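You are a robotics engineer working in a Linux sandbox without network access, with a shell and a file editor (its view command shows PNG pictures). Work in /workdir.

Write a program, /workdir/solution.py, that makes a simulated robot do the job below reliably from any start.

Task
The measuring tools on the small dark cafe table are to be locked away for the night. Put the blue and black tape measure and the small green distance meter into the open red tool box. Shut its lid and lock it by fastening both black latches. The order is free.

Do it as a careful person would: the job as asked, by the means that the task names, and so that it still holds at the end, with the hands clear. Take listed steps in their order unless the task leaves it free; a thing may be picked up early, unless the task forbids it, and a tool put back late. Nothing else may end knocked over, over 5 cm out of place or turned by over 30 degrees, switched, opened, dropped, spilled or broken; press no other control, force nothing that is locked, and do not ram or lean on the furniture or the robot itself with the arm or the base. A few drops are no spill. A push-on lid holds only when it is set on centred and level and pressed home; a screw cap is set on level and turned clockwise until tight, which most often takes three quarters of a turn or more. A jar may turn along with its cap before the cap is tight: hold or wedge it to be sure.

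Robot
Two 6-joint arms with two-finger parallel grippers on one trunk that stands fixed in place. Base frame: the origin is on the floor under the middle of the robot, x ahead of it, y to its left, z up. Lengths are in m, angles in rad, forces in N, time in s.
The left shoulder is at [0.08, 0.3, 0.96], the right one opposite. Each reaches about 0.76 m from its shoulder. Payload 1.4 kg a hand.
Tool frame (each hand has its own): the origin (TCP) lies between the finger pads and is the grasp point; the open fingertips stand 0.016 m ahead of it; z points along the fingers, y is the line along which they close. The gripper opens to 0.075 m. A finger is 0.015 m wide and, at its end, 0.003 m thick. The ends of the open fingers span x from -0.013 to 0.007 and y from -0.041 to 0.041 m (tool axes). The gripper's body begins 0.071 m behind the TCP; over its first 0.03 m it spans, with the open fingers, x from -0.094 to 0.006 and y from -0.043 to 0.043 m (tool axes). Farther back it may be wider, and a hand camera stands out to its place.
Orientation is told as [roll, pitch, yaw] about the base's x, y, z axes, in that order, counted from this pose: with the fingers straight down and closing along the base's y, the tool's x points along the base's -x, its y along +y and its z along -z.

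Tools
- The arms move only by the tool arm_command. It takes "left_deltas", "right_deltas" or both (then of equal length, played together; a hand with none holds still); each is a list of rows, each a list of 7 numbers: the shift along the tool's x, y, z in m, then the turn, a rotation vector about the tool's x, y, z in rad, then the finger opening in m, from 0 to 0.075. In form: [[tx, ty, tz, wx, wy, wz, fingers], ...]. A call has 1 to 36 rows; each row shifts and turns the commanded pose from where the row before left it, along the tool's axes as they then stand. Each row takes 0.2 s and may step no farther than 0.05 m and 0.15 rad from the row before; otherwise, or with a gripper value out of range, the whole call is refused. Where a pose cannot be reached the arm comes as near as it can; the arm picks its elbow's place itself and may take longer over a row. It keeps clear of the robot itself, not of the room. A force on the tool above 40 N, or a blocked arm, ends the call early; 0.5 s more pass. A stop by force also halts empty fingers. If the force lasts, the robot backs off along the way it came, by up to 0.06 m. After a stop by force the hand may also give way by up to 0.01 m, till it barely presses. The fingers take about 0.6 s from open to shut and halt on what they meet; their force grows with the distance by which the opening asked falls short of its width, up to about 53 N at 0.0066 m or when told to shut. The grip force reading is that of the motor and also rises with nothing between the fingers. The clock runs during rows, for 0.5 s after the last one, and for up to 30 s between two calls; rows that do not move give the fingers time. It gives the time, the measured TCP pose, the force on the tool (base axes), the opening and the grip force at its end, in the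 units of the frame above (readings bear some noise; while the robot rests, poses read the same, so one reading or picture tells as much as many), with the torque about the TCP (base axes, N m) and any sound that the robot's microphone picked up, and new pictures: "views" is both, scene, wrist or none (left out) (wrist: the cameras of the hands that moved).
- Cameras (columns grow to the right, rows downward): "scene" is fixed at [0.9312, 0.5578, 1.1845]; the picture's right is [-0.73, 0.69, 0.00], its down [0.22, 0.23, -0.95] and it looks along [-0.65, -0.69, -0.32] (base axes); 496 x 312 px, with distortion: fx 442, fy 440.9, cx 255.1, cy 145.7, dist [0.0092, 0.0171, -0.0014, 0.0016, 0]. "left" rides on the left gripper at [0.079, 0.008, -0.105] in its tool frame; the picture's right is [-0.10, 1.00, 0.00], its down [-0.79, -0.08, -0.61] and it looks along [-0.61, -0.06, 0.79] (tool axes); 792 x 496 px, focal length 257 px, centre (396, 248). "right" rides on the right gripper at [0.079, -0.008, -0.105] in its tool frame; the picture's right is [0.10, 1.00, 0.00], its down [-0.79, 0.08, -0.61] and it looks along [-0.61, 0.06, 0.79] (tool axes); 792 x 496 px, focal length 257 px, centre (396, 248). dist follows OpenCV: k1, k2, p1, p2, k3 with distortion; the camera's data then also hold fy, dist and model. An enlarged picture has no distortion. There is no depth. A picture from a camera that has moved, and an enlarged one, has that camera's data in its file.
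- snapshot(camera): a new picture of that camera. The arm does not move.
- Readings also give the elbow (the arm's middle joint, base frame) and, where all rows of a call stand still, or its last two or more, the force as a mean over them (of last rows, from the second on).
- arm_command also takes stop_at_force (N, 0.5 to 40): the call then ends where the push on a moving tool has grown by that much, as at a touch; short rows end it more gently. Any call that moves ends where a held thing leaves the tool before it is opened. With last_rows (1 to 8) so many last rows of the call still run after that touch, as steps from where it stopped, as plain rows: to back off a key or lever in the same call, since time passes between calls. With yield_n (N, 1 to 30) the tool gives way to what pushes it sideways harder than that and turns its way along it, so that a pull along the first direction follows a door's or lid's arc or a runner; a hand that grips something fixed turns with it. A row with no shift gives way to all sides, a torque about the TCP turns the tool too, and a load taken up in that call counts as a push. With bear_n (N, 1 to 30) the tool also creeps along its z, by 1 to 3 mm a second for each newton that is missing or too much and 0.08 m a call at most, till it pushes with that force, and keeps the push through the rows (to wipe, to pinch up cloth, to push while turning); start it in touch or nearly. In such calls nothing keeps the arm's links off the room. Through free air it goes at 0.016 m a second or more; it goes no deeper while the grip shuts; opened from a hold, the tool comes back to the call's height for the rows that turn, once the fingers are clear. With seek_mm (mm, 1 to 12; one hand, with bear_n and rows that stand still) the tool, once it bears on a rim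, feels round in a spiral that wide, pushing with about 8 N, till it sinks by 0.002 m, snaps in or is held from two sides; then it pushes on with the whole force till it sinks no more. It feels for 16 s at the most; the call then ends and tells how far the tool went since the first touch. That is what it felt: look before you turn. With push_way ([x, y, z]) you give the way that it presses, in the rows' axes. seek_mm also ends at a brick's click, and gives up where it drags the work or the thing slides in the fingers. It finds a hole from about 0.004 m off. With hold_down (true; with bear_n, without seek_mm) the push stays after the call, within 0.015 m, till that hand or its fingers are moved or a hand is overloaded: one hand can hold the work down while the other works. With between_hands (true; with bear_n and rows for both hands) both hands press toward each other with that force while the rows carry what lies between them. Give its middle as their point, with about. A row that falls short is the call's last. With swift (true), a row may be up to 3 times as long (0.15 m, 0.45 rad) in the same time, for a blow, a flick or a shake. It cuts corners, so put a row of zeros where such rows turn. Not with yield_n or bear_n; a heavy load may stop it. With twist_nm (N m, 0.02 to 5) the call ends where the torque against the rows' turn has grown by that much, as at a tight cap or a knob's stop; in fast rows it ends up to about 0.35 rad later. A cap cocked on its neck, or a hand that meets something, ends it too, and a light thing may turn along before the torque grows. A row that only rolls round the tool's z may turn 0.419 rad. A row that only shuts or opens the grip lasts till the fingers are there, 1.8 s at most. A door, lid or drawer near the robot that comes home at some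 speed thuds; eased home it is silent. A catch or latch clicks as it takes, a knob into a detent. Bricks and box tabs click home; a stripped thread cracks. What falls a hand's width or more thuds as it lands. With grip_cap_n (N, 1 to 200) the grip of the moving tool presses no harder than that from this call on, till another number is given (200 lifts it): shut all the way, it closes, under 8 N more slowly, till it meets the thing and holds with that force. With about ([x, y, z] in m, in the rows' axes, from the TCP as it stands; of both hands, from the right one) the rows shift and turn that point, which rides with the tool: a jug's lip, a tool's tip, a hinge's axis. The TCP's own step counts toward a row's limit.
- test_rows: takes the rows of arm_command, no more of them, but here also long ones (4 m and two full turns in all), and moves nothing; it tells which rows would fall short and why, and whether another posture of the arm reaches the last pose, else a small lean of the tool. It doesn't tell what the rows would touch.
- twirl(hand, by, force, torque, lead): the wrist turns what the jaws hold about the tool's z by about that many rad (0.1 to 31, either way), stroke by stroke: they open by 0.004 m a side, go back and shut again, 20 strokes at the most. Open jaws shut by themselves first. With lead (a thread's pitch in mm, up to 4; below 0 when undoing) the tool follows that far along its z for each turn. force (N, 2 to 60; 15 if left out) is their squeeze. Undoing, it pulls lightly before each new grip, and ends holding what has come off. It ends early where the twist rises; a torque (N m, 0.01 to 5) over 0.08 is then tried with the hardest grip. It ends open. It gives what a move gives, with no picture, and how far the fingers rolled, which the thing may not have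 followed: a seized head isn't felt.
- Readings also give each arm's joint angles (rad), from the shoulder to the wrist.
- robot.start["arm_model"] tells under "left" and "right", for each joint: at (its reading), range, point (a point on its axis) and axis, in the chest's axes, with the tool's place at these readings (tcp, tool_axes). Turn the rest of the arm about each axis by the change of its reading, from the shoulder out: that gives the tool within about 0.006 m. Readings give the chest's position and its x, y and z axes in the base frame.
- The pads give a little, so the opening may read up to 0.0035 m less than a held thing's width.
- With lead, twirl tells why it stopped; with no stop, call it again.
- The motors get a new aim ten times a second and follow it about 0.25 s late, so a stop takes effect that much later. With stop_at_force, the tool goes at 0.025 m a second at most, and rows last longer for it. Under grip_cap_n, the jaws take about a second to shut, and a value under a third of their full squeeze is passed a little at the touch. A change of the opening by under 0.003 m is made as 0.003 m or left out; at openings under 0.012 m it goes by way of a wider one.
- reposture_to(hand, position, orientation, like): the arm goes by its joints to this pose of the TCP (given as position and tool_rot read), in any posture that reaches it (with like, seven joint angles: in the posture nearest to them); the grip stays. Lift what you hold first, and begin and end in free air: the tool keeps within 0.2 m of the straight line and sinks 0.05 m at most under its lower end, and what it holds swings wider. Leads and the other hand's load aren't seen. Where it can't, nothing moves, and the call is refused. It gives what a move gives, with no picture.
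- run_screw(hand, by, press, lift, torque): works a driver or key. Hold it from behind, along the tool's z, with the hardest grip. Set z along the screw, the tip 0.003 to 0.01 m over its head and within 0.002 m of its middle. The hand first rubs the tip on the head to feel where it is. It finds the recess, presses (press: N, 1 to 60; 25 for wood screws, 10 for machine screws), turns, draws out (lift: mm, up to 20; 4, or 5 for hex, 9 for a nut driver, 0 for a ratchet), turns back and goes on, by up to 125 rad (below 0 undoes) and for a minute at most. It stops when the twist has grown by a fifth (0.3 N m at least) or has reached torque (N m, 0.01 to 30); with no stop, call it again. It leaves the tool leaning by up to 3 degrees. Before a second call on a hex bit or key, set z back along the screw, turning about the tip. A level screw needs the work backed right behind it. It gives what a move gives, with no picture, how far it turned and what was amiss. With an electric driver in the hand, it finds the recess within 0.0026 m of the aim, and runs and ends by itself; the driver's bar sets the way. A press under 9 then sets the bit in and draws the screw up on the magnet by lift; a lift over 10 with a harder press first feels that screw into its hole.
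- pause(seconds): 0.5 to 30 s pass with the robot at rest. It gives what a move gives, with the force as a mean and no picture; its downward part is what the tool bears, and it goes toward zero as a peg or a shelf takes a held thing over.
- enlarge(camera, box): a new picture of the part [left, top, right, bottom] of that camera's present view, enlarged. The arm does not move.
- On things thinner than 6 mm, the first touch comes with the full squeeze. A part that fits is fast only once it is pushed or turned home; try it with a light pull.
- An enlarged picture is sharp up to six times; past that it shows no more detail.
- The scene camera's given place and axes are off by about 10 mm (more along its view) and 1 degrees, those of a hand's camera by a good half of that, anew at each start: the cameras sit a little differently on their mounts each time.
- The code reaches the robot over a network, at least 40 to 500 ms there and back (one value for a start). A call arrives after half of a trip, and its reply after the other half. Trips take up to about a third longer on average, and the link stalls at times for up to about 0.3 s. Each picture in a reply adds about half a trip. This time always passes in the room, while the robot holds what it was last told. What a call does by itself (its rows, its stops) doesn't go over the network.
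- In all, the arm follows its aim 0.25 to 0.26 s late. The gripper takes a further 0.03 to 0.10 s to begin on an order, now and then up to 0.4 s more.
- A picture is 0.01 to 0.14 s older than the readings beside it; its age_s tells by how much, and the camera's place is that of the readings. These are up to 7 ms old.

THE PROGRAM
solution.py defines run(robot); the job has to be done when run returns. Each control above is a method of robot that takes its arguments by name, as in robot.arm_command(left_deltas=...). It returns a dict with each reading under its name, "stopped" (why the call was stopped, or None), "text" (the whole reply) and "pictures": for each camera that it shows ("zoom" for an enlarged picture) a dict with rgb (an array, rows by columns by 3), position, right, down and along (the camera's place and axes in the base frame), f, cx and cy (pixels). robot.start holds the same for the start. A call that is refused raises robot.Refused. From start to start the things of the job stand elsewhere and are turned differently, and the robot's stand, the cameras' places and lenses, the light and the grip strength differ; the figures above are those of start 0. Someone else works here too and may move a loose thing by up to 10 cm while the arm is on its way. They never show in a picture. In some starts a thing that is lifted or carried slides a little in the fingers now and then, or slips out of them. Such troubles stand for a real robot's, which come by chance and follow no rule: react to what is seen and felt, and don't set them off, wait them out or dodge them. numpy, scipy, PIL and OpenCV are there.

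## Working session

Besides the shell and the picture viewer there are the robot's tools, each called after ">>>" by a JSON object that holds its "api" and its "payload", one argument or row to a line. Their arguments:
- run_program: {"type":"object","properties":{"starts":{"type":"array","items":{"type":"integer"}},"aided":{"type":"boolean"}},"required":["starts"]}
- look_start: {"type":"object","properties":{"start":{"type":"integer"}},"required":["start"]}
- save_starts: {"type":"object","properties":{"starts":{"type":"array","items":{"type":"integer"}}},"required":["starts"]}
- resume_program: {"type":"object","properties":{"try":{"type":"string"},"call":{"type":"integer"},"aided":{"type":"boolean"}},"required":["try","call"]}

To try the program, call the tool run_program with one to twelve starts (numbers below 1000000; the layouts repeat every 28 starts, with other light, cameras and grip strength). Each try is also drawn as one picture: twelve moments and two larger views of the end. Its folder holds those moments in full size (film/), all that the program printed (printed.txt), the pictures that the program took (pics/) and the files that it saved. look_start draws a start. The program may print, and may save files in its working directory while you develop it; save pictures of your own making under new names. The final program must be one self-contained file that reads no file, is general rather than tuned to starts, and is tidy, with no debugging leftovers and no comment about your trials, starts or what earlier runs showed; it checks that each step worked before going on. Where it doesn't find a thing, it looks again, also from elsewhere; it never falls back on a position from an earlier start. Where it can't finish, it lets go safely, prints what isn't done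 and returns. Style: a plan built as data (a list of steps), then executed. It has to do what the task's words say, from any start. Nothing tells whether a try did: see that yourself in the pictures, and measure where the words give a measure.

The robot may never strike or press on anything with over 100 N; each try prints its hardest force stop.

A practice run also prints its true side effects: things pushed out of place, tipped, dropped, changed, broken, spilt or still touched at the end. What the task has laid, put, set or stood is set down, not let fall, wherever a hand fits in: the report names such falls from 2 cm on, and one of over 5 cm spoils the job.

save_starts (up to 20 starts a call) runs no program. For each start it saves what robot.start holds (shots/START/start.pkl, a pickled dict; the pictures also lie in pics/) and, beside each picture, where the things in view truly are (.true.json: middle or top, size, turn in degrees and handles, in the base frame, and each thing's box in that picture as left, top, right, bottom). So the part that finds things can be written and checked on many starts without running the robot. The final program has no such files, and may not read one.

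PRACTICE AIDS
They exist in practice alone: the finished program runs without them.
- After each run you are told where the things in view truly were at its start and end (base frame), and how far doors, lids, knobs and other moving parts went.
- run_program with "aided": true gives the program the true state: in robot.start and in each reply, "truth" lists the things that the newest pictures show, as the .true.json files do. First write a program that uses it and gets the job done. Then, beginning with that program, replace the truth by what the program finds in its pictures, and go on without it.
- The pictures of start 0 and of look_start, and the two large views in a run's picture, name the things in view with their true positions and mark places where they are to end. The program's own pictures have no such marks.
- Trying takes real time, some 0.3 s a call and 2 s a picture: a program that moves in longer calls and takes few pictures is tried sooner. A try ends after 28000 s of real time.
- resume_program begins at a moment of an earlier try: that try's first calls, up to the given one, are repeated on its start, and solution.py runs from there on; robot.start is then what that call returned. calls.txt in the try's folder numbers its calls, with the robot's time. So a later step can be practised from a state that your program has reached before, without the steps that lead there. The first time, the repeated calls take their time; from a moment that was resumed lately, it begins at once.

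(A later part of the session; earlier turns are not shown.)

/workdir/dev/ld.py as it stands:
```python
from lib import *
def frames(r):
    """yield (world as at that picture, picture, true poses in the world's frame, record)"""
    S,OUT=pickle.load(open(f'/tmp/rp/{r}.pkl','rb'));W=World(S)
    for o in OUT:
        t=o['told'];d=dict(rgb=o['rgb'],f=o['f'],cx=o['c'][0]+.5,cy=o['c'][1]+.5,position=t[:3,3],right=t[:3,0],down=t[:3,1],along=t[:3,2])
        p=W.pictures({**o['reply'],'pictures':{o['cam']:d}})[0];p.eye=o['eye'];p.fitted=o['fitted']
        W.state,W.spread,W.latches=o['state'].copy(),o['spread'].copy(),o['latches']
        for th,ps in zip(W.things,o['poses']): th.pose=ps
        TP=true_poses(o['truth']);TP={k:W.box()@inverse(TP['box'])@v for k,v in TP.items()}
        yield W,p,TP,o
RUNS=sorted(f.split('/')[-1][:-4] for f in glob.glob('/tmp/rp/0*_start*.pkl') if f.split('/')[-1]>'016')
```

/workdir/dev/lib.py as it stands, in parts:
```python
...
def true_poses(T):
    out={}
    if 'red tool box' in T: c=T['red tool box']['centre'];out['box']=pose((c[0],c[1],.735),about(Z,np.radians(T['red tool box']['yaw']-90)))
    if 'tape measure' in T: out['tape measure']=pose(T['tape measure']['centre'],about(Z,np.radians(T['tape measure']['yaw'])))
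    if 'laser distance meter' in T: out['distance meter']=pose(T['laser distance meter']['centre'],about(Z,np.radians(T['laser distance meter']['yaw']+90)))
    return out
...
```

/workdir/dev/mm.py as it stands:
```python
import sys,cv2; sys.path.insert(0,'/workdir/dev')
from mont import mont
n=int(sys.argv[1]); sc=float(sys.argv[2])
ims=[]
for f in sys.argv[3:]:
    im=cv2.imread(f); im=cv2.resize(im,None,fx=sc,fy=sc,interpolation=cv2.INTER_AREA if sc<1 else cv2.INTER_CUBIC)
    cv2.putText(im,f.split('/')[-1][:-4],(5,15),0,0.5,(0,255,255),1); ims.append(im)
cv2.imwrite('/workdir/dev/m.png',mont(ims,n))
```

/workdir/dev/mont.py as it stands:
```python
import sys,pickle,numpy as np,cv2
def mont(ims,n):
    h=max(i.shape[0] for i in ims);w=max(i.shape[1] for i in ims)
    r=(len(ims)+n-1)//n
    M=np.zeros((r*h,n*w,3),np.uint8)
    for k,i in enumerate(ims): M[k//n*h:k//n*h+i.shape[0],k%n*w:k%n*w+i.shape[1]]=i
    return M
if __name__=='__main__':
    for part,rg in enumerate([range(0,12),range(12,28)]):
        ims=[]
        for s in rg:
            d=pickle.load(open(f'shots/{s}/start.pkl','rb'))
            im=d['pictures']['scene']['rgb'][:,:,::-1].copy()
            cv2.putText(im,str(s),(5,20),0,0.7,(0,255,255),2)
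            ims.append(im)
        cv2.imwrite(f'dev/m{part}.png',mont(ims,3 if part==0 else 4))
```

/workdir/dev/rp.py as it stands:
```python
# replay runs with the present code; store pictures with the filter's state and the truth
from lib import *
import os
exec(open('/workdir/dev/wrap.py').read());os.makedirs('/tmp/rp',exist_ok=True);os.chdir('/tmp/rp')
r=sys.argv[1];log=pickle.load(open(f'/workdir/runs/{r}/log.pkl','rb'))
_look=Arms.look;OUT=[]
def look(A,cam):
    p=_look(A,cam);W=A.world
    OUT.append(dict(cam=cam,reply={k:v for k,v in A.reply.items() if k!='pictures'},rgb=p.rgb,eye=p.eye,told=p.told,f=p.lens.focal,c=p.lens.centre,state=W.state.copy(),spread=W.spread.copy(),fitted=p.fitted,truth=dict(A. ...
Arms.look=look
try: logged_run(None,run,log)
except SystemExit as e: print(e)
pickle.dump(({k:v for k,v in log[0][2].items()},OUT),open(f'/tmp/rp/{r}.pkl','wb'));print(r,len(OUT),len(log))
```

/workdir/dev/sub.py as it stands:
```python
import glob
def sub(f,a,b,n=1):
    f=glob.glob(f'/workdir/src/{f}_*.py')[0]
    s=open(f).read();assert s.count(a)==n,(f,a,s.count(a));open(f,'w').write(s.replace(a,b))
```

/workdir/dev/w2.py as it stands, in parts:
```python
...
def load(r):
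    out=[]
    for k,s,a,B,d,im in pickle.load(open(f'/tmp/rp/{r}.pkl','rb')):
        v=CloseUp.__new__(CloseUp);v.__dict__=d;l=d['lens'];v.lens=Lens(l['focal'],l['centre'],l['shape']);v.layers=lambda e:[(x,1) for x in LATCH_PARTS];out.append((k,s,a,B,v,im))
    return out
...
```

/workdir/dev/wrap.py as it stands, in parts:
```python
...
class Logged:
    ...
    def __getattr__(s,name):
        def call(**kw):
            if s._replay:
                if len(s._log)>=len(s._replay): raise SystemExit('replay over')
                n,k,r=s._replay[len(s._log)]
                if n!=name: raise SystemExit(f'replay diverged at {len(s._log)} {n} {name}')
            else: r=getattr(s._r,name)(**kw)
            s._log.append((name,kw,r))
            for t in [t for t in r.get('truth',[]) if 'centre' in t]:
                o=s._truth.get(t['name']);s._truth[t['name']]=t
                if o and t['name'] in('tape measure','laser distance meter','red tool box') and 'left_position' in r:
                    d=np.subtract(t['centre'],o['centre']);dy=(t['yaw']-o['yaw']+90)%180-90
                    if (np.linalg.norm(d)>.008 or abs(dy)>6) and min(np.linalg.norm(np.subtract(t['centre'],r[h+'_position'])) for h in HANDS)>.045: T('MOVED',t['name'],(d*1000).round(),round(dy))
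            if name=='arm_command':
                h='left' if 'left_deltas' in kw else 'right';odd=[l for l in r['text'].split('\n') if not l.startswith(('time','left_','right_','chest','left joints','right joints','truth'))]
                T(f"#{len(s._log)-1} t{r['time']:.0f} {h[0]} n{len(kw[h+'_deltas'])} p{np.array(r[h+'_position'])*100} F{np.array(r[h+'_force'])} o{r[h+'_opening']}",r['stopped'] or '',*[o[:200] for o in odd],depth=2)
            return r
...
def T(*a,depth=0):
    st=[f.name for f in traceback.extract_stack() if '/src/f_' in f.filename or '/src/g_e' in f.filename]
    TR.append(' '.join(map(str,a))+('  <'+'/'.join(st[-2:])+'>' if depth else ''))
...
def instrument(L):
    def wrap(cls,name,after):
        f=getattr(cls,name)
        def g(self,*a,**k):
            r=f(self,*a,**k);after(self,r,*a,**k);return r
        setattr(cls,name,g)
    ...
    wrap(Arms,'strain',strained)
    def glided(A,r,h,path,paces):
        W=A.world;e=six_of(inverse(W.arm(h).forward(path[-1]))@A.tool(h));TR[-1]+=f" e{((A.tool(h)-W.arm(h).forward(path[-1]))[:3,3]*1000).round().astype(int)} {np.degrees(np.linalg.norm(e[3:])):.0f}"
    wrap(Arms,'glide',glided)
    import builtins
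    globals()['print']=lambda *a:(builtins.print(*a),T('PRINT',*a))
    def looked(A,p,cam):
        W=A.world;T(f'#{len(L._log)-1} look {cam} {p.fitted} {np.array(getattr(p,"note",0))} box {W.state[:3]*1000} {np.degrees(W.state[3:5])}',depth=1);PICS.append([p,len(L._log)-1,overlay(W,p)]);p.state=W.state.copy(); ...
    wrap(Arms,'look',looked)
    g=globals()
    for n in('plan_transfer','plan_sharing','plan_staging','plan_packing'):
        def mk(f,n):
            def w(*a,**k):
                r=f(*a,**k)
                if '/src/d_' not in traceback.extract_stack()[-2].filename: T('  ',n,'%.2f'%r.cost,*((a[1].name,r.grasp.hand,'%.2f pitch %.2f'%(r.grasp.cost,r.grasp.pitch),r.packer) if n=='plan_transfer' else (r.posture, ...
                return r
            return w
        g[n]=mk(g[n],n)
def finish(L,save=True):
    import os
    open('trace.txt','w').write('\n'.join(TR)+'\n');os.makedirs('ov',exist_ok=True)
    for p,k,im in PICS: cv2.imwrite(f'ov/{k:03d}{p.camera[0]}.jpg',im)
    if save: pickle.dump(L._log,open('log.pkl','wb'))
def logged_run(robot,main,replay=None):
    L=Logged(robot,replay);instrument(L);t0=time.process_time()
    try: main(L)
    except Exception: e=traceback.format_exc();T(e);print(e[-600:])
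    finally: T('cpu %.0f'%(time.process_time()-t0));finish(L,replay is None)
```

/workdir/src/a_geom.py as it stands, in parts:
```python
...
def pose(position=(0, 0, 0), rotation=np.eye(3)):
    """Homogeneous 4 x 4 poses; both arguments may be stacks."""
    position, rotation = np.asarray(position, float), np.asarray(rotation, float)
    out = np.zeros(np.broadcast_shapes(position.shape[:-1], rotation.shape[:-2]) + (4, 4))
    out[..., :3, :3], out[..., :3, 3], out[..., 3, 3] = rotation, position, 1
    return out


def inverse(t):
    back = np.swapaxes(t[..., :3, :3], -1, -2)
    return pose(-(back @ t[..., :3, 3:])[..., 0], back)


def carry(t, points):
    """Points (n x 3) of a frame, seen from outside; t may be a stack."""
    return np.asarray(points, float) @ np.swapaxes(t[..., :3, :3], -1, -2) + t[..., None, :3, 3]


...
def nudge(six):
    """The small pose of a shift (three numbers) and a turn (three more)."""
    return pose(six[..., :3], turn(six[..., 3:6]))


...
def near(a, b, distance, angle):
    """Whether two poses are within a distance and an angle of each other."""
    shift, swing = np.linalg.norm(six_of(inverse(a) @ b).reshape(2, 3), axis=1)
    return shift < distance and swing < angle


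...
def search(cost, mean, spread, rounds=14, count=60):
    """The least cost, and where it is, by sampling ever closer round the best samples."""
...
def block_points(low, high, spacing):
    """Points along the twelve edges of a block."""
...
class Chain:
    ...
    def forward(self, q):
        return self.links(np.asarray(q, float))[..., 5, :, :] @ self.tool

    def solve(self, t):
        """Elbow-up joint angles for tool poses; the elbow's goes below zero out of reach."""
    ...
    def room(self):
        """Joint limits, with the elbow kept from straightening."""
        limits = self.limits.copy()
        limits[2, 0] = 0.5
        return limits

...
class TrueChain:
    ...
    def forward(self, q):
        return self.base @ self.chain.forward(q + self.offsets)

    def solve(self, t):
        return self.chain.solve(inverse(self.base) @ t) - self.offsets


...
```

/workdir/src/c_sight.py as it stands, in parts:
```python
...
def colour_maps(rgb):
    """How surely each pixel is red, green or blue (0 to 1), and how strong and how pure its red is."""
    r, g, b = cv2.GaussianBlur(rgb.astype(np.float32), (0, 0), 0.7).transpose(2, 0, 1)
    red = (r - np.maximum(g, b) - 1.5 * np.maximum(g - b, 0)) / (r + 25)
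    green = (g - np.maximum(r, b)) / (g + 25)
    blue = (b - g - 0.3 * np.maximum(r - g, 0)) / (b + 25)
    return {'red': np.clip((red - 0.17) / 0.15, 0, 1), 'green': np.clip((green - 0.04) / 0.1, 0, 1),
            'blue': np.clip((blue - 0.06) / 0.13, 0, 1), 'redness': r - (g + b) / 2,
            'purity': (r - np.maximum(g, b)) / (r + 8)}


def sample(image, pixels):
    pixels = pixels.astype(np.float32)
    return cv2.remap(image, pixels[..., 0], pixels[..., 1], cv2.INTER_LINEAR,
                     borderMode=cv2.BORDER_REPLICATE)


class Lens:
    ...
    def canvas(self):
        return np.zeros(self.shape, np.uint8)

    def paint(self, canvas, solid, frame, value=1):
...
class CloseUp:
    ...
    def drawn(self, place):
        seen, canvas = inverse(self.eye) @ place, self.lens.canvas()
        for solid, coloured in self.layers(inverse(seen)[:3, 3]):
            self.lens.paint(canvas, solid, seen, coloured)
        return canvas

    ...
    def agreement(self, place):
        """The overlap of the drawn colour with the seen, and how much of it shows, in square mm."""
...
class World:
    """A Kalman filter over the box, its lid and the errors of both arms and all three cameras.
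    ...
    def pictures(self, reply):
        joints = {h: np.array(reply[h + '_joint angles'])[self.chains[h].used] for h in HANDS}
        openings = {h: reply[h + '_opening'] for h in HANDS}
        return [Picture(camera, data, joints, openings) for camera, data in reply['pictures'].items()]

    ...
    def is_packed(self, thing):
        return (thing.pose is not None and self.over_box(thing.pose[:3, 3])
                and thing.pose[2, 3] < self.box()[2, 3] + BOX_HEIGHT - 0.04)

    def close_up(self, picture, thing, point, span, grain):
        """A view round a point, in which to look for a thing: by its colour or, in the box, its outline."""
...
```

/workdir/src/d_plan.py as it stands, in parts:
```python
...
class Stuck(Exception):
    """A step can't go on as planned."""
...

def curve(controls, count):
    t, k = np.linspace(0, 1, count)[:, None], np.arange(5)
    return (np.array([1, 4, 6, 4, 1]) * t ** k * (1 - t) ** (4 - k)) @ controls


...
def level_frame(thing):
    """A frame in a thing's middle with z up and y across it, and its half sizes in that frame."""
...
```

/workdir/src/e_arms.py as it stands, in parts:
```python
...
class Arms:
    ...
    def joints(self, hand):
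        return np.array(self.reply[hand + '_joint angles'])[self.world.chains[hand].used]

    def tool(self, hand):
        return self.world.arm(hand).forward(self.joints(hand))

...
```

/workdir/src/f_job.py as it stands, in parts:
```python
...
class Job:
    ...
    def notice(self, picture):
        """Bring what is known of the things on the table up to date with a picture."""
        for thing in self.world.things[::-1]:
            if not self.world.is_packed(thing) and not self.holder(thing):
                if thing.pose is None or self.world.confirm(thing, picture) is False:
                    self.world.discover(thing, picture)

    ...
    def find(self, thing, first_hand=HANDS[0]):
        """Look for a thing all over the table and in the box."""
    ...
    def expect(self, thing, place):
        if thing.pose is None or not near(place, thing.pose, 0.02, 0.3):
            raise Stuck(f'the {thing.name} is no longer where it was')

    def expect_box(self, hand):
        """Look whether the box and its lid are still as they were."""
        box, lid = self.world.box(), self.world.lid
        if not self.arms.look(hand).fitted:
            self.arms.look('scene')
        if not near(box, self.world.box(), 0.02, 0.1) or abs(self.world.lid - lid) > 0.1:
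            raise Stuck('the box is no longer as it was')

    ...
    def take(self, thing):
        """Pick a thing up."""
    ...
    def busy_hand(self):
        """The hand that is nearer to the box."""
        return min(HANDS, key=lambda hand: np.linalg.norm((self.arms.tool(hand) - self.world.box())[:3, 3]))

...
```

```bash
cd /workdir/dev; export OMP_NUM_THREADS=1 OPENBLAS_NUM_THREADS=1; cat > z3.py <<'E'
from lib import *
body,obs,first,last=pickle.load(open('/tmp/wb.pkl','rb'))
limits = body.arm.room() + (0.1, -0.1)
limits = np.array([np.min([limits[:, 0], first, last], 0), np.max([limits[:, 1], first, last], 0)]).T
def ways(x, count):
    ends = [np.broadcast_to(q, (len(x), 1, 6)) for q in (first, last)]
    return curve(np.concatenate([ends[0], x.reshape(-1, 3, 6).clip(*limits.T), ends[1]], 1), count)
def mk(w2,n):
  def cost(x):
    path = ways(x, n)[:, 1:-1]
    gaps = body.gaps(path.reshape(-1, 6), obs).min(1).reshape(len(x), -1)
    length = np.linalg.norm(np.diff(ways(x, n), axis=1) * JOINT_REACH, axis=2).sum(1)
    return length + 400 * (np.maximum(OPEN_AIR + 0.005 - gaps, 0) ** 2).sum(1)+w2*np.maximum(0.025-gaps.min(1),0)
  return cost
straight = np.linspace(first, last, 5)[1:4].ravel()
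for w2,n,rounds in((0,18,16),(100,18,16),(100,26,16),(100,26,28)):
    out=[];t=time.time()
    for sp in (.25,.4,.6,.25,.4,.6):
        c=search(mk(w2,n),straight,np.full(18,sp),rounds,48)[1];g=body.gaps(ways(c[None],80)[0],obs);k=np.unravel_index(g.argmin(),g.shape);out.append((round(g.min()*1000),int(k[0]),int(k[1])))
    print(w2,n,rounds,out,round((time.time()-t)/6,1))
E
python3 z3.py
```

```text
0 18 16 [(20, 79, 3), (20, 79, 3), (20, 79, 3), (20, 79, 3), (20, 79, 3), (8, 76, 10)] 0.3
100 18 16 [(20, 79, 3), (20, 79, 3), (6, 76, 10), (8, 76, 10), (20, 79, 3), (7, 76, 10)] 0.3
100 26 16 [(20, 79, 3), (20, 79, 3), (7, 77, 10), (20, 79, 3), (20, 79, 3), (11, 77, 10)] 0.4
100 26 28 [(20, 79, 3), (20, 79, 3), (13, 77, 10), (20, 79, 3), (20, 79, 3), (4, 77, 10)] 0.7
```

```bash
cd /workdir/dev; export OMP_NUM_THREADS=1 OPENBLAS_NUM_THREADS=1; python3 - <<'E'
s=open('z3.py').read()
s=s.replace("limits = body","""def curve(controls, count):
    u=np.linspace(0, 1, count);t,k=(u-A*np.sin(2*np.pi*u)/2/np.pi)[:, None], np.arange(5)
    return (np.array([1, 4, 6, 4, 1]) * t ** k * (1 - t) ** (4 - k)) @ controls
limits = body""",1).replace("for w2,n,rounds in((0,18,16),(100,18,16),(100,26,16),(100,26,28)):","for A,w2,n,rounds in((0,0,18,16),(.6,0,24,16),(.8,0,24,16),(.6,0,30,16)):").replace("for sp in (.25,.4,.6,.25,.4,.6)","for sp in (.25,.4,.6)*6").replace("out.append((round(g.min()*1000),int(k[0]),int(k[1])))","out.append((round(g.min()*1000),int(k[0])))")
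open('z3.py','w').write(s)
E
python3 z3.py
```

```text
0 18 16 [(20, 79), (20, 79), (20, 79), (20, 79), (20, 79), (8, 76), (20, 79), (20, 79), (0, 77), (6, 76), (20, 79), (7, 76), (20, 79), (8, 76), (7, 76), (20, 79), (7, 77), (15, 76)] 0.8
0 24 16 [(20, 79), (20, 79), (20, 79), (20, 79), (20, 79), (20, 79), (20, 79), (20, 79), (20, 79), (20, 79), (20, 79), (20, 79), (20, 79), (20, 79), (20, 79), (20, 79), (20, 79), (20, 79)] 1.2
0 24 16 [(20, 79), (20, 79), (20, 79), (20, 79), (20, 79), (20, 79), (20, 79), (20, 79), (20, 79), (20, 79), (20, 79), (20, 79), (20, 79), (20, 79), (20, 79), (20, 79), (20, 79), (20, 79)] 1.2
0 30 16 [(20, 79), (20, 79), (20, 79), (20, 79), (20, 79), (20, 79), (20, 79), (20, 79), (20, 79), (20, 79), (20, 79), (20, 79), (20, 79), (20, 79), (20, 79), (20, 79), (20, 79), (20, 79)] 1.4
```

```bash
cd /workdir/dev && python3 - <<'E'
from sub import sub
sub('d','''def curve(controls, count):
    t, k = np.linspace(0, 1, count)[:, None], np.arange(5)
''','''def curve(controls, count):
    """Points on a smooth curve along five controls, closer together toward its ends."""
    even, k = np.linspace(0, 1, count)[:, None], np.arange(5)
    t = even - 0.1 * np.sin(2 * np.pi * even)
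''')
sub('d','''        path = ways(x, 18)[:, 1:-1]
        gaps = body.gaps(path.reshape(-1, 6), obstacles).min(1).reshape(len(x), -1)
        length = np.linalg.norm(np.diff(ways(x, 18), axis=1) * JOINT_REACH, axis=2).sum(1)
''','''        paths = ways(x, 24)
        gaps = body.gaps(paths[:, 1:-1].reshape(-1, 6), obstacles).min(1).reshape(len(x), -1)
        length = np.linalg.norm(np.diff(paths, axis=1) * JOINT_REACH, axis=2).sum(1)
''')
sub('d',"for spread in (0, 0.25, 0.4, 0.6, 0.3, 0.5, 0.8):","for spread in (0, 0.25, 0.4, 0.6, 0.8):")
sub('d','''    return carry(hold, block_points(-thing.half, thing.half, 0.014))
''','''    """Points along the edges of a held thing and across the middle of its faces, in the tool frame."""
    sections = [block_points(-thing.half * keep, thing.half * keep, 0.03) for keep in 1 - np.eye(3)]
    return carry(hold, np.unique(np.vstack([block_points(-thing.half, thing.half, 0.014)] + sections), axis=0))
''')
sub('f','''    def expect_box(self, hand):
        """Look whether the box and its lid are still as they were."""
        box, lid = self.world.box(), self.world.lid
        if not self.arms.look(hand).fitted:
            self.arms.look('scene')
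        if not near(box, self.world.box(), 0.02, 0.1) or abs(self.world.lid - lid) > 0.1:
            raise Stuck('the box is no longer as it was')
''','''    def expect_no_change(self, hand):
        """Look whether the box, its lid and what lies on the table are still as they were."""
        world, arms = self.world, self.arms
        box, lid = world.box(), world.lid
        places = {thing: thing.pose for thing in world.things if thing.pose is not None}
        picture = arms.look(hand)
        self.notice(picture if picture.fitted else arms.look('scene'))
        if not near(box, world.box(), 0.02, 0.1) or abs(world.lid - lid) > 0.1:
            raise Stuck('the box is no longer as it was')
        for thing, place in places.items():
            self.expect(thing, world.box() @ inverse(box) @ place)
''')
sub('f','self.expect_box(hand)','self.expect_no_change(hand)',3)
sub('f','''        level, place = level_frame(thing)[0], arms.tool(hand) @ hold
''','''        if (arms.tool(hand) - world.box() @ tools[-1])[2, 3] > MOST_SLIDE:
            arms.loads[hand] = arms.loads[hand]._replace(packer=hand)
            for other in filter(world.is_packed, world.things):
                other.pose = None
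            raise Stuck(f'the {thing.name} meets something on its way down')
        level, place = level_frame(thing)[0], arms.tool(hand) @ hold
''')
sub('f',"LATCH_FORCES = (6, 10, 14, 18)\n","LATCH_FORCES = (6, 10, 14, 18)\nMOST_SLIDE = 0.048\n")
E
sed -n '/def put/,/# ---- locking/p' ../src/f_job.py
```

```text
    def put(self, hand):
        """Set the held thing down in the box or, to be taken anew, on the table."""
        world = self.world
        thing, hold, _, packer = self.arms.loads[hand]
        later = [t for t in world.things if t is not thing and t.pose is not None and not world.is_packed(t)]
        if packer:
            setting = plan_staging(world, hand, thing, hold, packer)
        elif later:
            setting = plan_sharing(world, hand, thing, hold, later[0])
        else:
            setting = plan_packing(world, hand, thing, hold)
        self.set_down(hand, setting, not packer)
        self.locate(thing, self.arms.look(hand))

    def busy_hand(self):
        """The hand that is nearer to the box."""
        return min(HANDS, key=lambda hand: np.linalg.norm((self.arms.tool(hand) - self.world.box())[:3, 3]))

    def pack(self, thing):
        """Go on with packing a thing, from wherever it now is."""
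        if not self.holder(thing):
            if thing.pose is None or self.world.is_packed(thing):
                self.find(thing, self.busy_hand())
            if self.world.is_packed(thing):
                return
            self.take(thing)
        self.put(self.holder(thing))

    # ---- locking
```

```bash
cd /workdir && python3 dev/mm.py 2 1 runs/018_start32/ov/{015l,017l}.jpg; sed -e 's/  */ /g' -e 's/ box \[.*//' runs/018_start32/trace.txt | awk '/^#3 /{p=1} /^#19 /{p=0} p' | grep -v ' n[0-9]' | cut -c1-140
```

```text
#3 look left True [89. 0.96 3.34]
 confirm d left True [ 0.93 2358.77] at [ 307. -107. 14.] up2 err [-2. 1. 0.] -0
 confirm t left None [ 0.93 2358.77] at [227. 81. 33.] up2 err [0. 1. 0.] -3
#5 look left True [91. 1. 3.04]
 confirm d left True [ 0.9 2214.94] at [ 308. -107. 14.] up2 err [-2. 1. 0.] -0
 confirm t left True [ 0.84 860.75] at [226. 83. 33.] up2 err [-0. -0. 0.] -2
#7 look left True [154. 0.99 1.88]
 confirm d left None [154. 0.99 1.88] at [ 308. -107. 14.] up2 err [-2. 1. 0.] -0
 confirm t left True [ 0.87 949.67] at [226. 82. 34.] up2 err [0. 0. 1.] -2
 plan_transfer 0.21 tape measure left 0.05 pitch 0.30 None
#11 look left True [106. 0.95 0.66]
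 confirm t left True [ 0.87 1137.66] at [226. 82. 34.] up2 err [-0. -0. 1.] -1
#15 look left False 0
 confirm t left True [ 0.74 401.69] at [224. 85. 34.] up2 err [-0. -3. 1.] -1
 confirm d left True [ 0.62 2104.51] at [ 306. -122. 14.] up2 err [ 9. 11. 0.] 0
 confirm t left True [ 0.74 397.53] at [224. 85. 34.] up2 err [-1. -3. 1.] -1
#17 look left False 0
 confirm t left True [ 0.75 400.05] at [225. 83. 34.] up2 err [ 1. -2. 1.] -1
 confirm d left True [ 0.59 1919.35] at [ 308. -124. 14.] up2 err [10. 14. 0.] 1
 confirm t left True [ 0.75 404.66] at [224. 83. 34.] up2 err [ 1. -2. 1.] -1
```

View /workdir/dev/m.png

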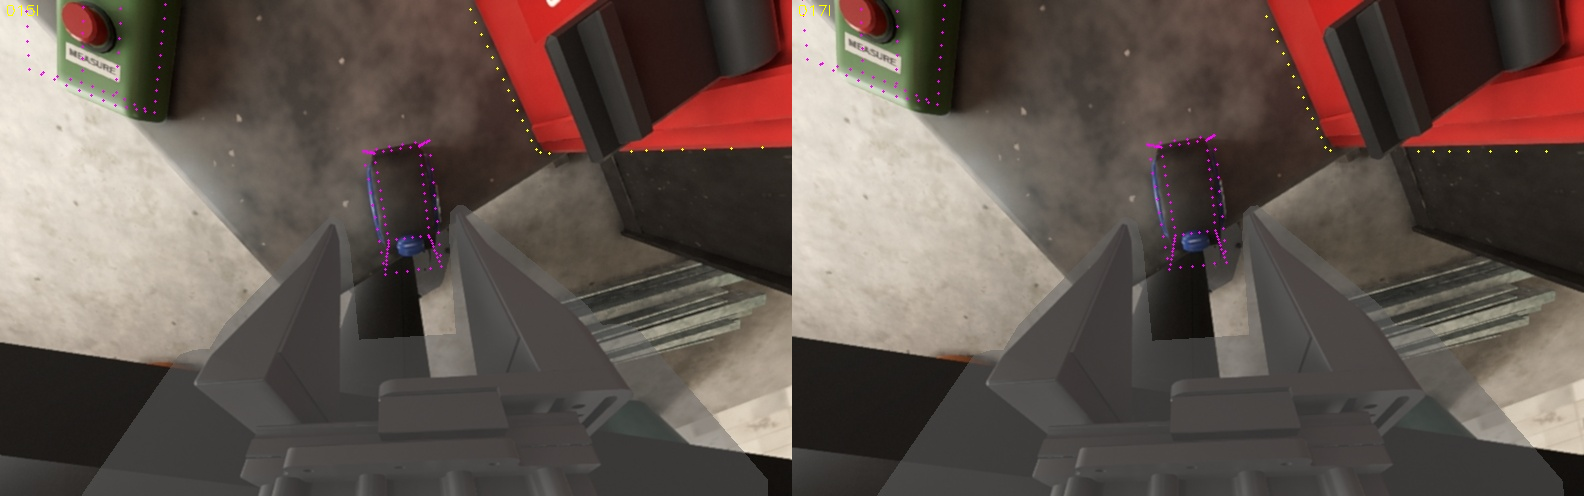

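```bash
cd /workdir/dev; export OMP_NUM_THREADS=1 OPENBLAS_NUM_THREADS=1; python3 rp.py 018_start32 | tail -2; cat > y4.py <<'E'
from ld import *
want={'018_start32':[5,15,17,39]};ims=[]
for r,ks in want.items():
    for W,p,TP,o in frames(r):
        if o['k'] not in ks: continue
        for th in W.things:
            if th.name in TP: th.pose=TP[th.name]
        t=W.things[1];v=W.close_up(p,t,t.pose[:3,3],.175,.0005)
        rgb=sample(p.rgb,v.pixels)[:,:,::-1].copy();d=v.drawn(t.pose);print(np.percentile(rgb[(d>0)&v.shown],[10,50,90],axis=0)[:,::-1].tolist(),v.agreement(t.pose))
        m=np.dstack([v.colour*255,d*255*v.shown,(~v.shown)*120]).astype(np.uint8)
        cv2.putText(rgb,f'{r[9:]}:{o["k"]}',(3,15),0,.5,(255,255,255));ims.append(np.vstack([rgb,m]))
cv2.imwrite('m.png',np.hstack(ims))
E
python3 y4.py
```

```text
replay diverged at 14 arm_command snapshot
018_start32 4 117
[[47.0, 52.0, 30.0], [70.0, 94.0, 50.5], [117.0, 138.0, 95.0]] (np.float64(0.7906952828470969), np.float64(2665.5))
```

View /workdir/dev/m.png

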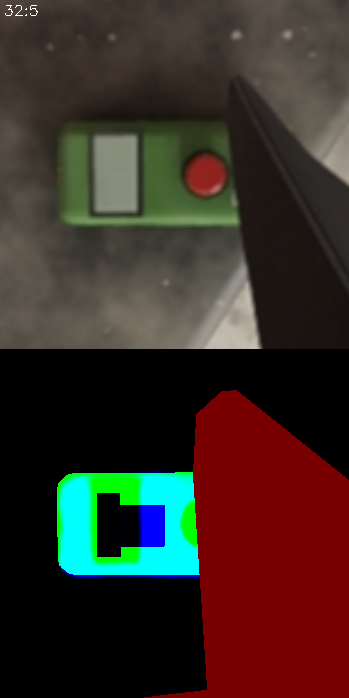

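```bash
cd /workdir/dev; export OMP_NUM_THREADS=1 OPENBLAS_NUM_THREADS=1; python3 - <<'E'
s=open('wrap.py').read()
s=s.replace("p.state=W.state.copy();p.spread=W.spread.copy();p.world=W;p.truth=dict(L._truth)","FR.append(dict(cam=cam,k=len(L._log)-1,reply={k:v for k,v in A.reply.items() if k not in('pictures','truth')},eye=p.eye,state=W.state.copy(),spread=W.spread.copy(),fitted=p.fitted,truth=dict(L._truth),poses=[t.pose for t in W.things],latches=dict(W.latches),held={h:l and (l.thing.name,l.hold) for h,l in A.loads.items()}))").replace("PICS=[]","PICS=[];FR=[]").replace("if save: pickle.dump(L._log,open('log.pkl','wb'))","if save: pickle.dump(L._log,open('log.pkl','wb'));pickle.dump(FR,open('frames.pkl','wb'))")
open('wrap.py','w').write(s)
s=open('lib.py').read().replace("['yaw']+90)))","['yaw']-90)))");open('lib.py','w').write(s)
s=open('ld.py').read()
s=s.replace('''    S,OUT=pickle.load(open(f'/tmp/rp/{r}.pkl','rb'));W=World(S)
    for o in OUT:
        t=o['told'];d=dict(rgb=o['rgb'],f=o['f'],cx=o['c'][0]+.5,cy=o['c'][1]+.5,position=t[:3,3],right=t[:3,0],down=t[:3,1],along=t[:3,2])
''','''    if os.path.exists(f'/workdir/runs/{r}/frames.pkl'): log=pickle.load(open(f'/workdir/runs/{r}/log.pkl','rb'));S=log[0][2];OUT=pickle.load(open(f'/workdir/runs/{r}/frames.pkl','rb'))
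    else: S,OUT=pickle.load(open(f'/tmp/rp/{r}.pkl','rb'))
    W=World(S)
    for o in OUT:
        if 'told' in o: t=o['told'];d=dict(rgb=o['rgb'],f=o['f'],cx=o['c'][0]+.5,cy=o['c'][1]+.5,position=t[:3,3],right=t[:3,0],down=t[:3,1],along=t[:3,2])
        else: d=log[o['k']][2]['pictures'][o['cam']]
''').replace("from lib import *","from lib import *\nimport os")
open('ld.py','w').write(s)
E
cat > y4.py <<'E'
from ld import *
log=pickle.load(open('/workdir/runs/018_start32/log.pkl','rb'));ims=[]
W,p,TP,o=list(frames('018_start32'))[-1]
for k in (15,17):
    p=W.pictures({**log[k-1][2],'pictures':log[k][2]['pictures']})[0];p.eye=W.eye(p,W.state);print(o['k'])
    for ps in (o['poses'][1],TP['distance meter']):
        t=W.things[1];t.pose=ps;v=W.close_up(p,t,t.pose[:3,3],.175,.0005)
        rgb=sample(p.rgb,v.pixels)[:,:,::-1].copy();d=v.drawn(t.pose);print(v.agreement(t.pose))
        m=np.dstack([v.colour*255,d*255*v.shown,(~v.shown)*120]).astype(np.uint8);ims.append(np.vstack([rgb,m]))
cv2.imwrite('m.png',np.hstack(ims))
E
python3 y4.py
```

```text
11
(np.float64(0.5454613245886714), np.float64(2607.75))
(np.float64(0.5628045381971211), np.float64(2532.75))
11
(np.float64(0.48817516757158513), np.float64(2391.5))
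(np.float64(0.48495961321013553), np.float64(2324.75))
```

View /workdir/dev/m.png

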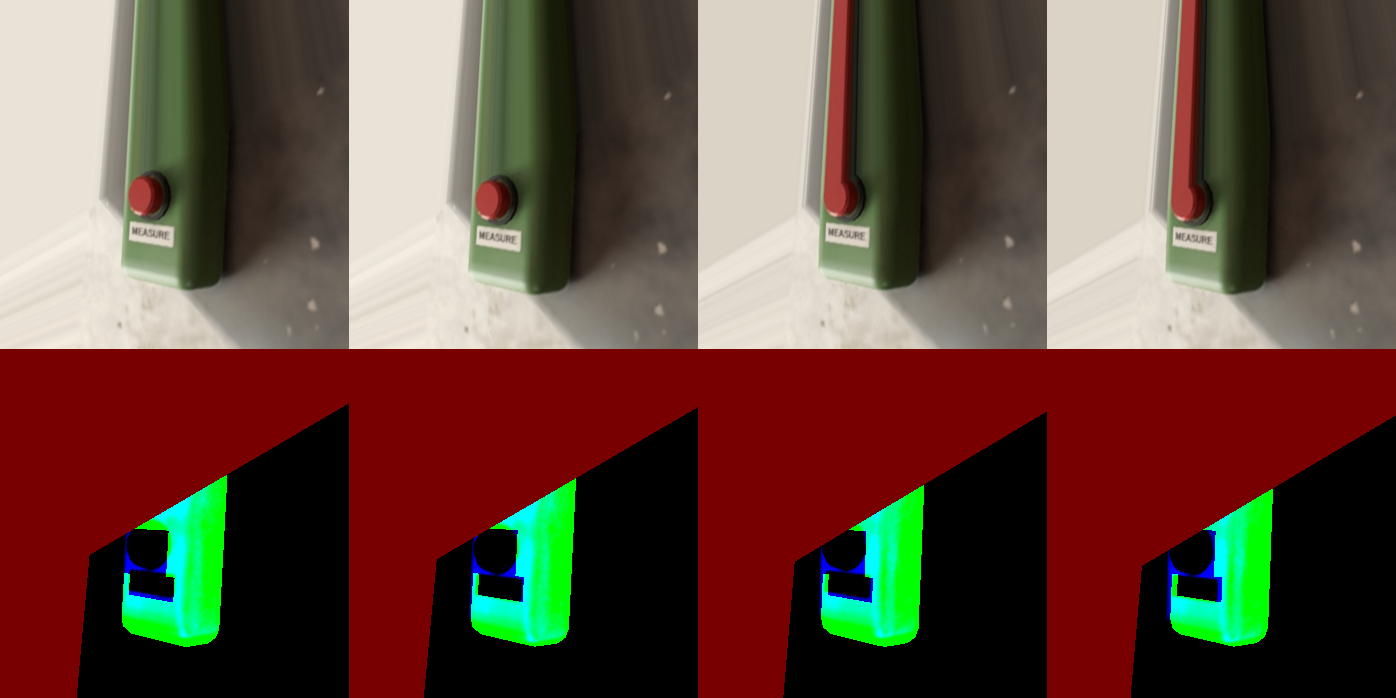

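```bash
cd /workdir/dev && export OMP_NUM_THREADS=1 OPENBLAS_NUM_THREADS=1 && cat > y5.py <<'E'
from ld import *
P=[]
for r in RUNS:
    for W,p,TP,o in frames(r):
        if not p.fitted or any(o['held'].values()) or W.lid<.5 or 'distance meter' not in TP: continue
        for th in W.things:
            if th.name in TP: th.pose=TP[th.name]
        t=W.things[1]
        if W.is_packed(t): continue
        v=W.close_up(p,t,t.pose[:3,3],.175,.0007);d=v.drawn(t.pose)
        rgb=sample(cv2.GaussianBlur(p.rgb.astype(np.float32),(0,0),.7),v.pixels)
        a=(cv2.erode(d,np.ones((6,6),np.uint8))>0)&v.shown;c=v.lens.canvas();v.lens.paint(c,t.hull,inverse(v.eye)@t.pose);b=(cv2.dilate(c,np.ones((13,13),np.uint8))==0)&v.shown
        if a.sum()>300: P.append((r[9:],o['k'],o['cam'][0],rgb[a],rgb[b]))
print(len(P))
for k in (0,.15,.3,.45):
  for lo,w in((.04,.1),(.03,.08),(.05,.07)):
    def f(c):
        r,g,b=c.T;return np.clip(((g-np.maximum(r-k*np.maximum(r-b,0),b))/(g+25)-lo)/w,0,1)
    hit=np.array([f(x[3]).mean() for x in P]);fa=np.array([f(x[4]).sum()*.49 for x in P])
    print(k,lo,w,'hit',np.percentile(hit,[0,5,20,50]).round(2),'false mm2',np.percentile(fa,[50,80,95,100]).round(),P[fa.argmax()][:3])
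E
python3 y5.py
```

```text
57
0 0.04 0.1 hit [0.28 0.55 0.69 0.93] false mm2 [  0.   0.   0. 213.] ('10', 7, 'l')
0 0.03 0.08 hit [0.4  0.61 0.77 0.96] false mm2 [  0.   0.   0. 232.] ('10', 7, 'l')
0 0.05 0.07 hit [0.29 0.59 0.71 0.94] false mm2 [  0.   0.   0. 224.] ('10', 7, 'l')
0.15 0.04 0.1 hit [0.5  0.64 0.82 0.96] false mm2 [  0.   0.   0. 217.] ('10', 7, 'l')
0.15 0.03 0.08 hit [0.58 0.7  0.89 0.98] false mm2 [  0.   0.   1. 237.] ('10', 7, 'l')
0.15 0.05 0.07 hit [0.53 0.65 0.85 0.97] false mm2 [  0.   0.   0. 228.] ('10', 7, 'l')
0.3 0.04 0.1 hit [0.65 0.75 0.92 0.98] false mm2 [  0.   0.   1. 221.] ('10', 7, 'l')
0.3 0.03 0.08 hit [0.72 0.78 0.95 0.99] false mm2 [  0.   0.   9. 243.] ('10', 7, 'l')
0.3 0.05 0.07 hit [0.67 0.76 0.93 0.99] false mm2 [  0.   0.   0. 233.] ('10', 7, 'l')
0.45 0.04 0.1 hit [0.83 0.84 0.97 0.99] false mm2 [  0.   1.  32. 228.] ('10', 7, 'l')
0.45 0.03 0.08 hit [0.87 0.91 0.99 1.  ] false mm2 [  0.  19. 153. 252.] ('10', 7, 'l')
0.45 0.05 0.07 hit [0.84 0.86 0.98 1.  ] false mm2 [  0.   0.  21. 240.] ('10', 7, 'l')
```

```bash
cd /workdir/dev && python3 - <<'E'
from sub import sub
sub('c',"green = (g - np.maximum(r, b)) / (g + 25)","green = (g - np.maximum(0.6 * r + 0.4 * b, b)) / (g + 25)")
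sub('c',"np.clip((green - 0.04) / 0.1, 0, 1)","np.clip((green - 0.05) / 0.07, 0, 1)")
sub('f','''            if self.world.is_packed(thing):
                return
            self.take(thing)
''','''            if self.world.is_packed(thing):
                return
            for other in self.world.things:
                if other.pose is None:
                    self.find(other, self.busy_hand())
            self.take(thing)
''')
s=open('wrap.py').read()
s=s.replace("            else: r=getattr(s._r,name)(**kw)\n","""            else:
                if name=='arm_command' and DROPS: kw=drop(kw)
                r=getattr(s._r,name)(**kw)
""").replace("TR=[]\n","""TR=[];DROPS=0;ARMS=[];RNG=np.random.default_rng(int(time.time()*1000)%100000);DROPPED=set()
def drop(kw):
    # practice only: lets the held thing go once on its way, to try the recovery
    A=ARMS[-1] if ARMS else None
    for h in HANDS:
        if A and A.loads[h] and h+'_deltas' in kw and A.loads[h].thing.name not in DROPPED and any(f.name=='travel' for f in traceback.extract_stack()):
            rows=[list(r) for r in kw[h+'_deltas']]
            if len(rows)<8: continue
            DROPPED.add(A.loads[h].thing.name);k=int(RNG.integers(1,len(rows)-1));rows=rows[:k+2]
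            for r in rows[k:]: r[6]=min(.075,A.loads[h].width+.008)
            A.robot._r.arm_command(**{h+'_deltas':rows});T('PRINT DROP',k,len(kw[h+'_deltas']));A.resync=h
            return {h+'_deltas':[[0]*7]*3}
    return kw
""").replace("    wrap(Arms,'look',looked)\n","""    wrap(Arms,'look',looked)
    wrap(Arms,'__init__',lambda A,*a:ARMS.append(A))
    def played(A,r,*a,**k):
        h=A.__dict__.pop('resync',None)
        if h: A.sags[h],A.drags[h]=np.zeros((2,6));A.aims[h]=A.joints(h);A.surveyed.discard(h)
    wrap(Arms,'play',played)
""")
open('wrap.py','w').write(s)
E
python3 -c "import lib"; cd ..; cat > solution.py <<'E'
exec(open('/workdir/dev/lib.py').read());exec(open('/workdir/dev/wrap.py').read())
main=run;DROPS=1
def run(robot): logged_run(robot,main)
E
grep -n "commanded pose" runs/017_start20/calls.txt | head -2; sed -n '/stop = self.reply/,/return None/p' src/e_arms.py
```

```text
            stop = self.reply['stopped'] or ('out of reach' if 'out of reach' in self.reply['text'] else None)
            self.clicks += 'click' in self.reply['text']
            for hand in aims:
                if 'the measured one' in self.reply['text']:
                    self.sags[hand], self.drags[hand] = np.zeros((2, 6))
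                    self.surveyed.discard(hand)
                    self.world.unsettle(0.005)
                self.aims[hand] = self.joints(hand) + self.sags[hand] + self.drags[hand] if stop else part[hand][-1]
            stop = self.lost_load() or stop
            if stop:
                return stop
        return None
```

```bash
cd /workdir/dev && python3 - <<'E'
s=open('wrap.py').read()
s=s.replace("A.resync=h\n","""C=A.world.chains[h];P=C.forward(A.aims[h])
            for r in rows: P=P@nudge(np.array(r[:6]))
            A.resync=(h,C.solve(P))
""").replace("if h: A.sags[h],A.drags[h]=np.zeros((2,6));A.aims[h]=A.joints(h);A.surveyed.discard(h)","if h: h,q=h;A.sags[h],A.drags[h]=np.zeros((2,6));A.aims[h]=q;A.surveyed.discard(h)")
open('wrap.py','w').write(s)
E
python3 -c "exec(open('/workdir/solution.py').read())"
```

```text
(no output)
```

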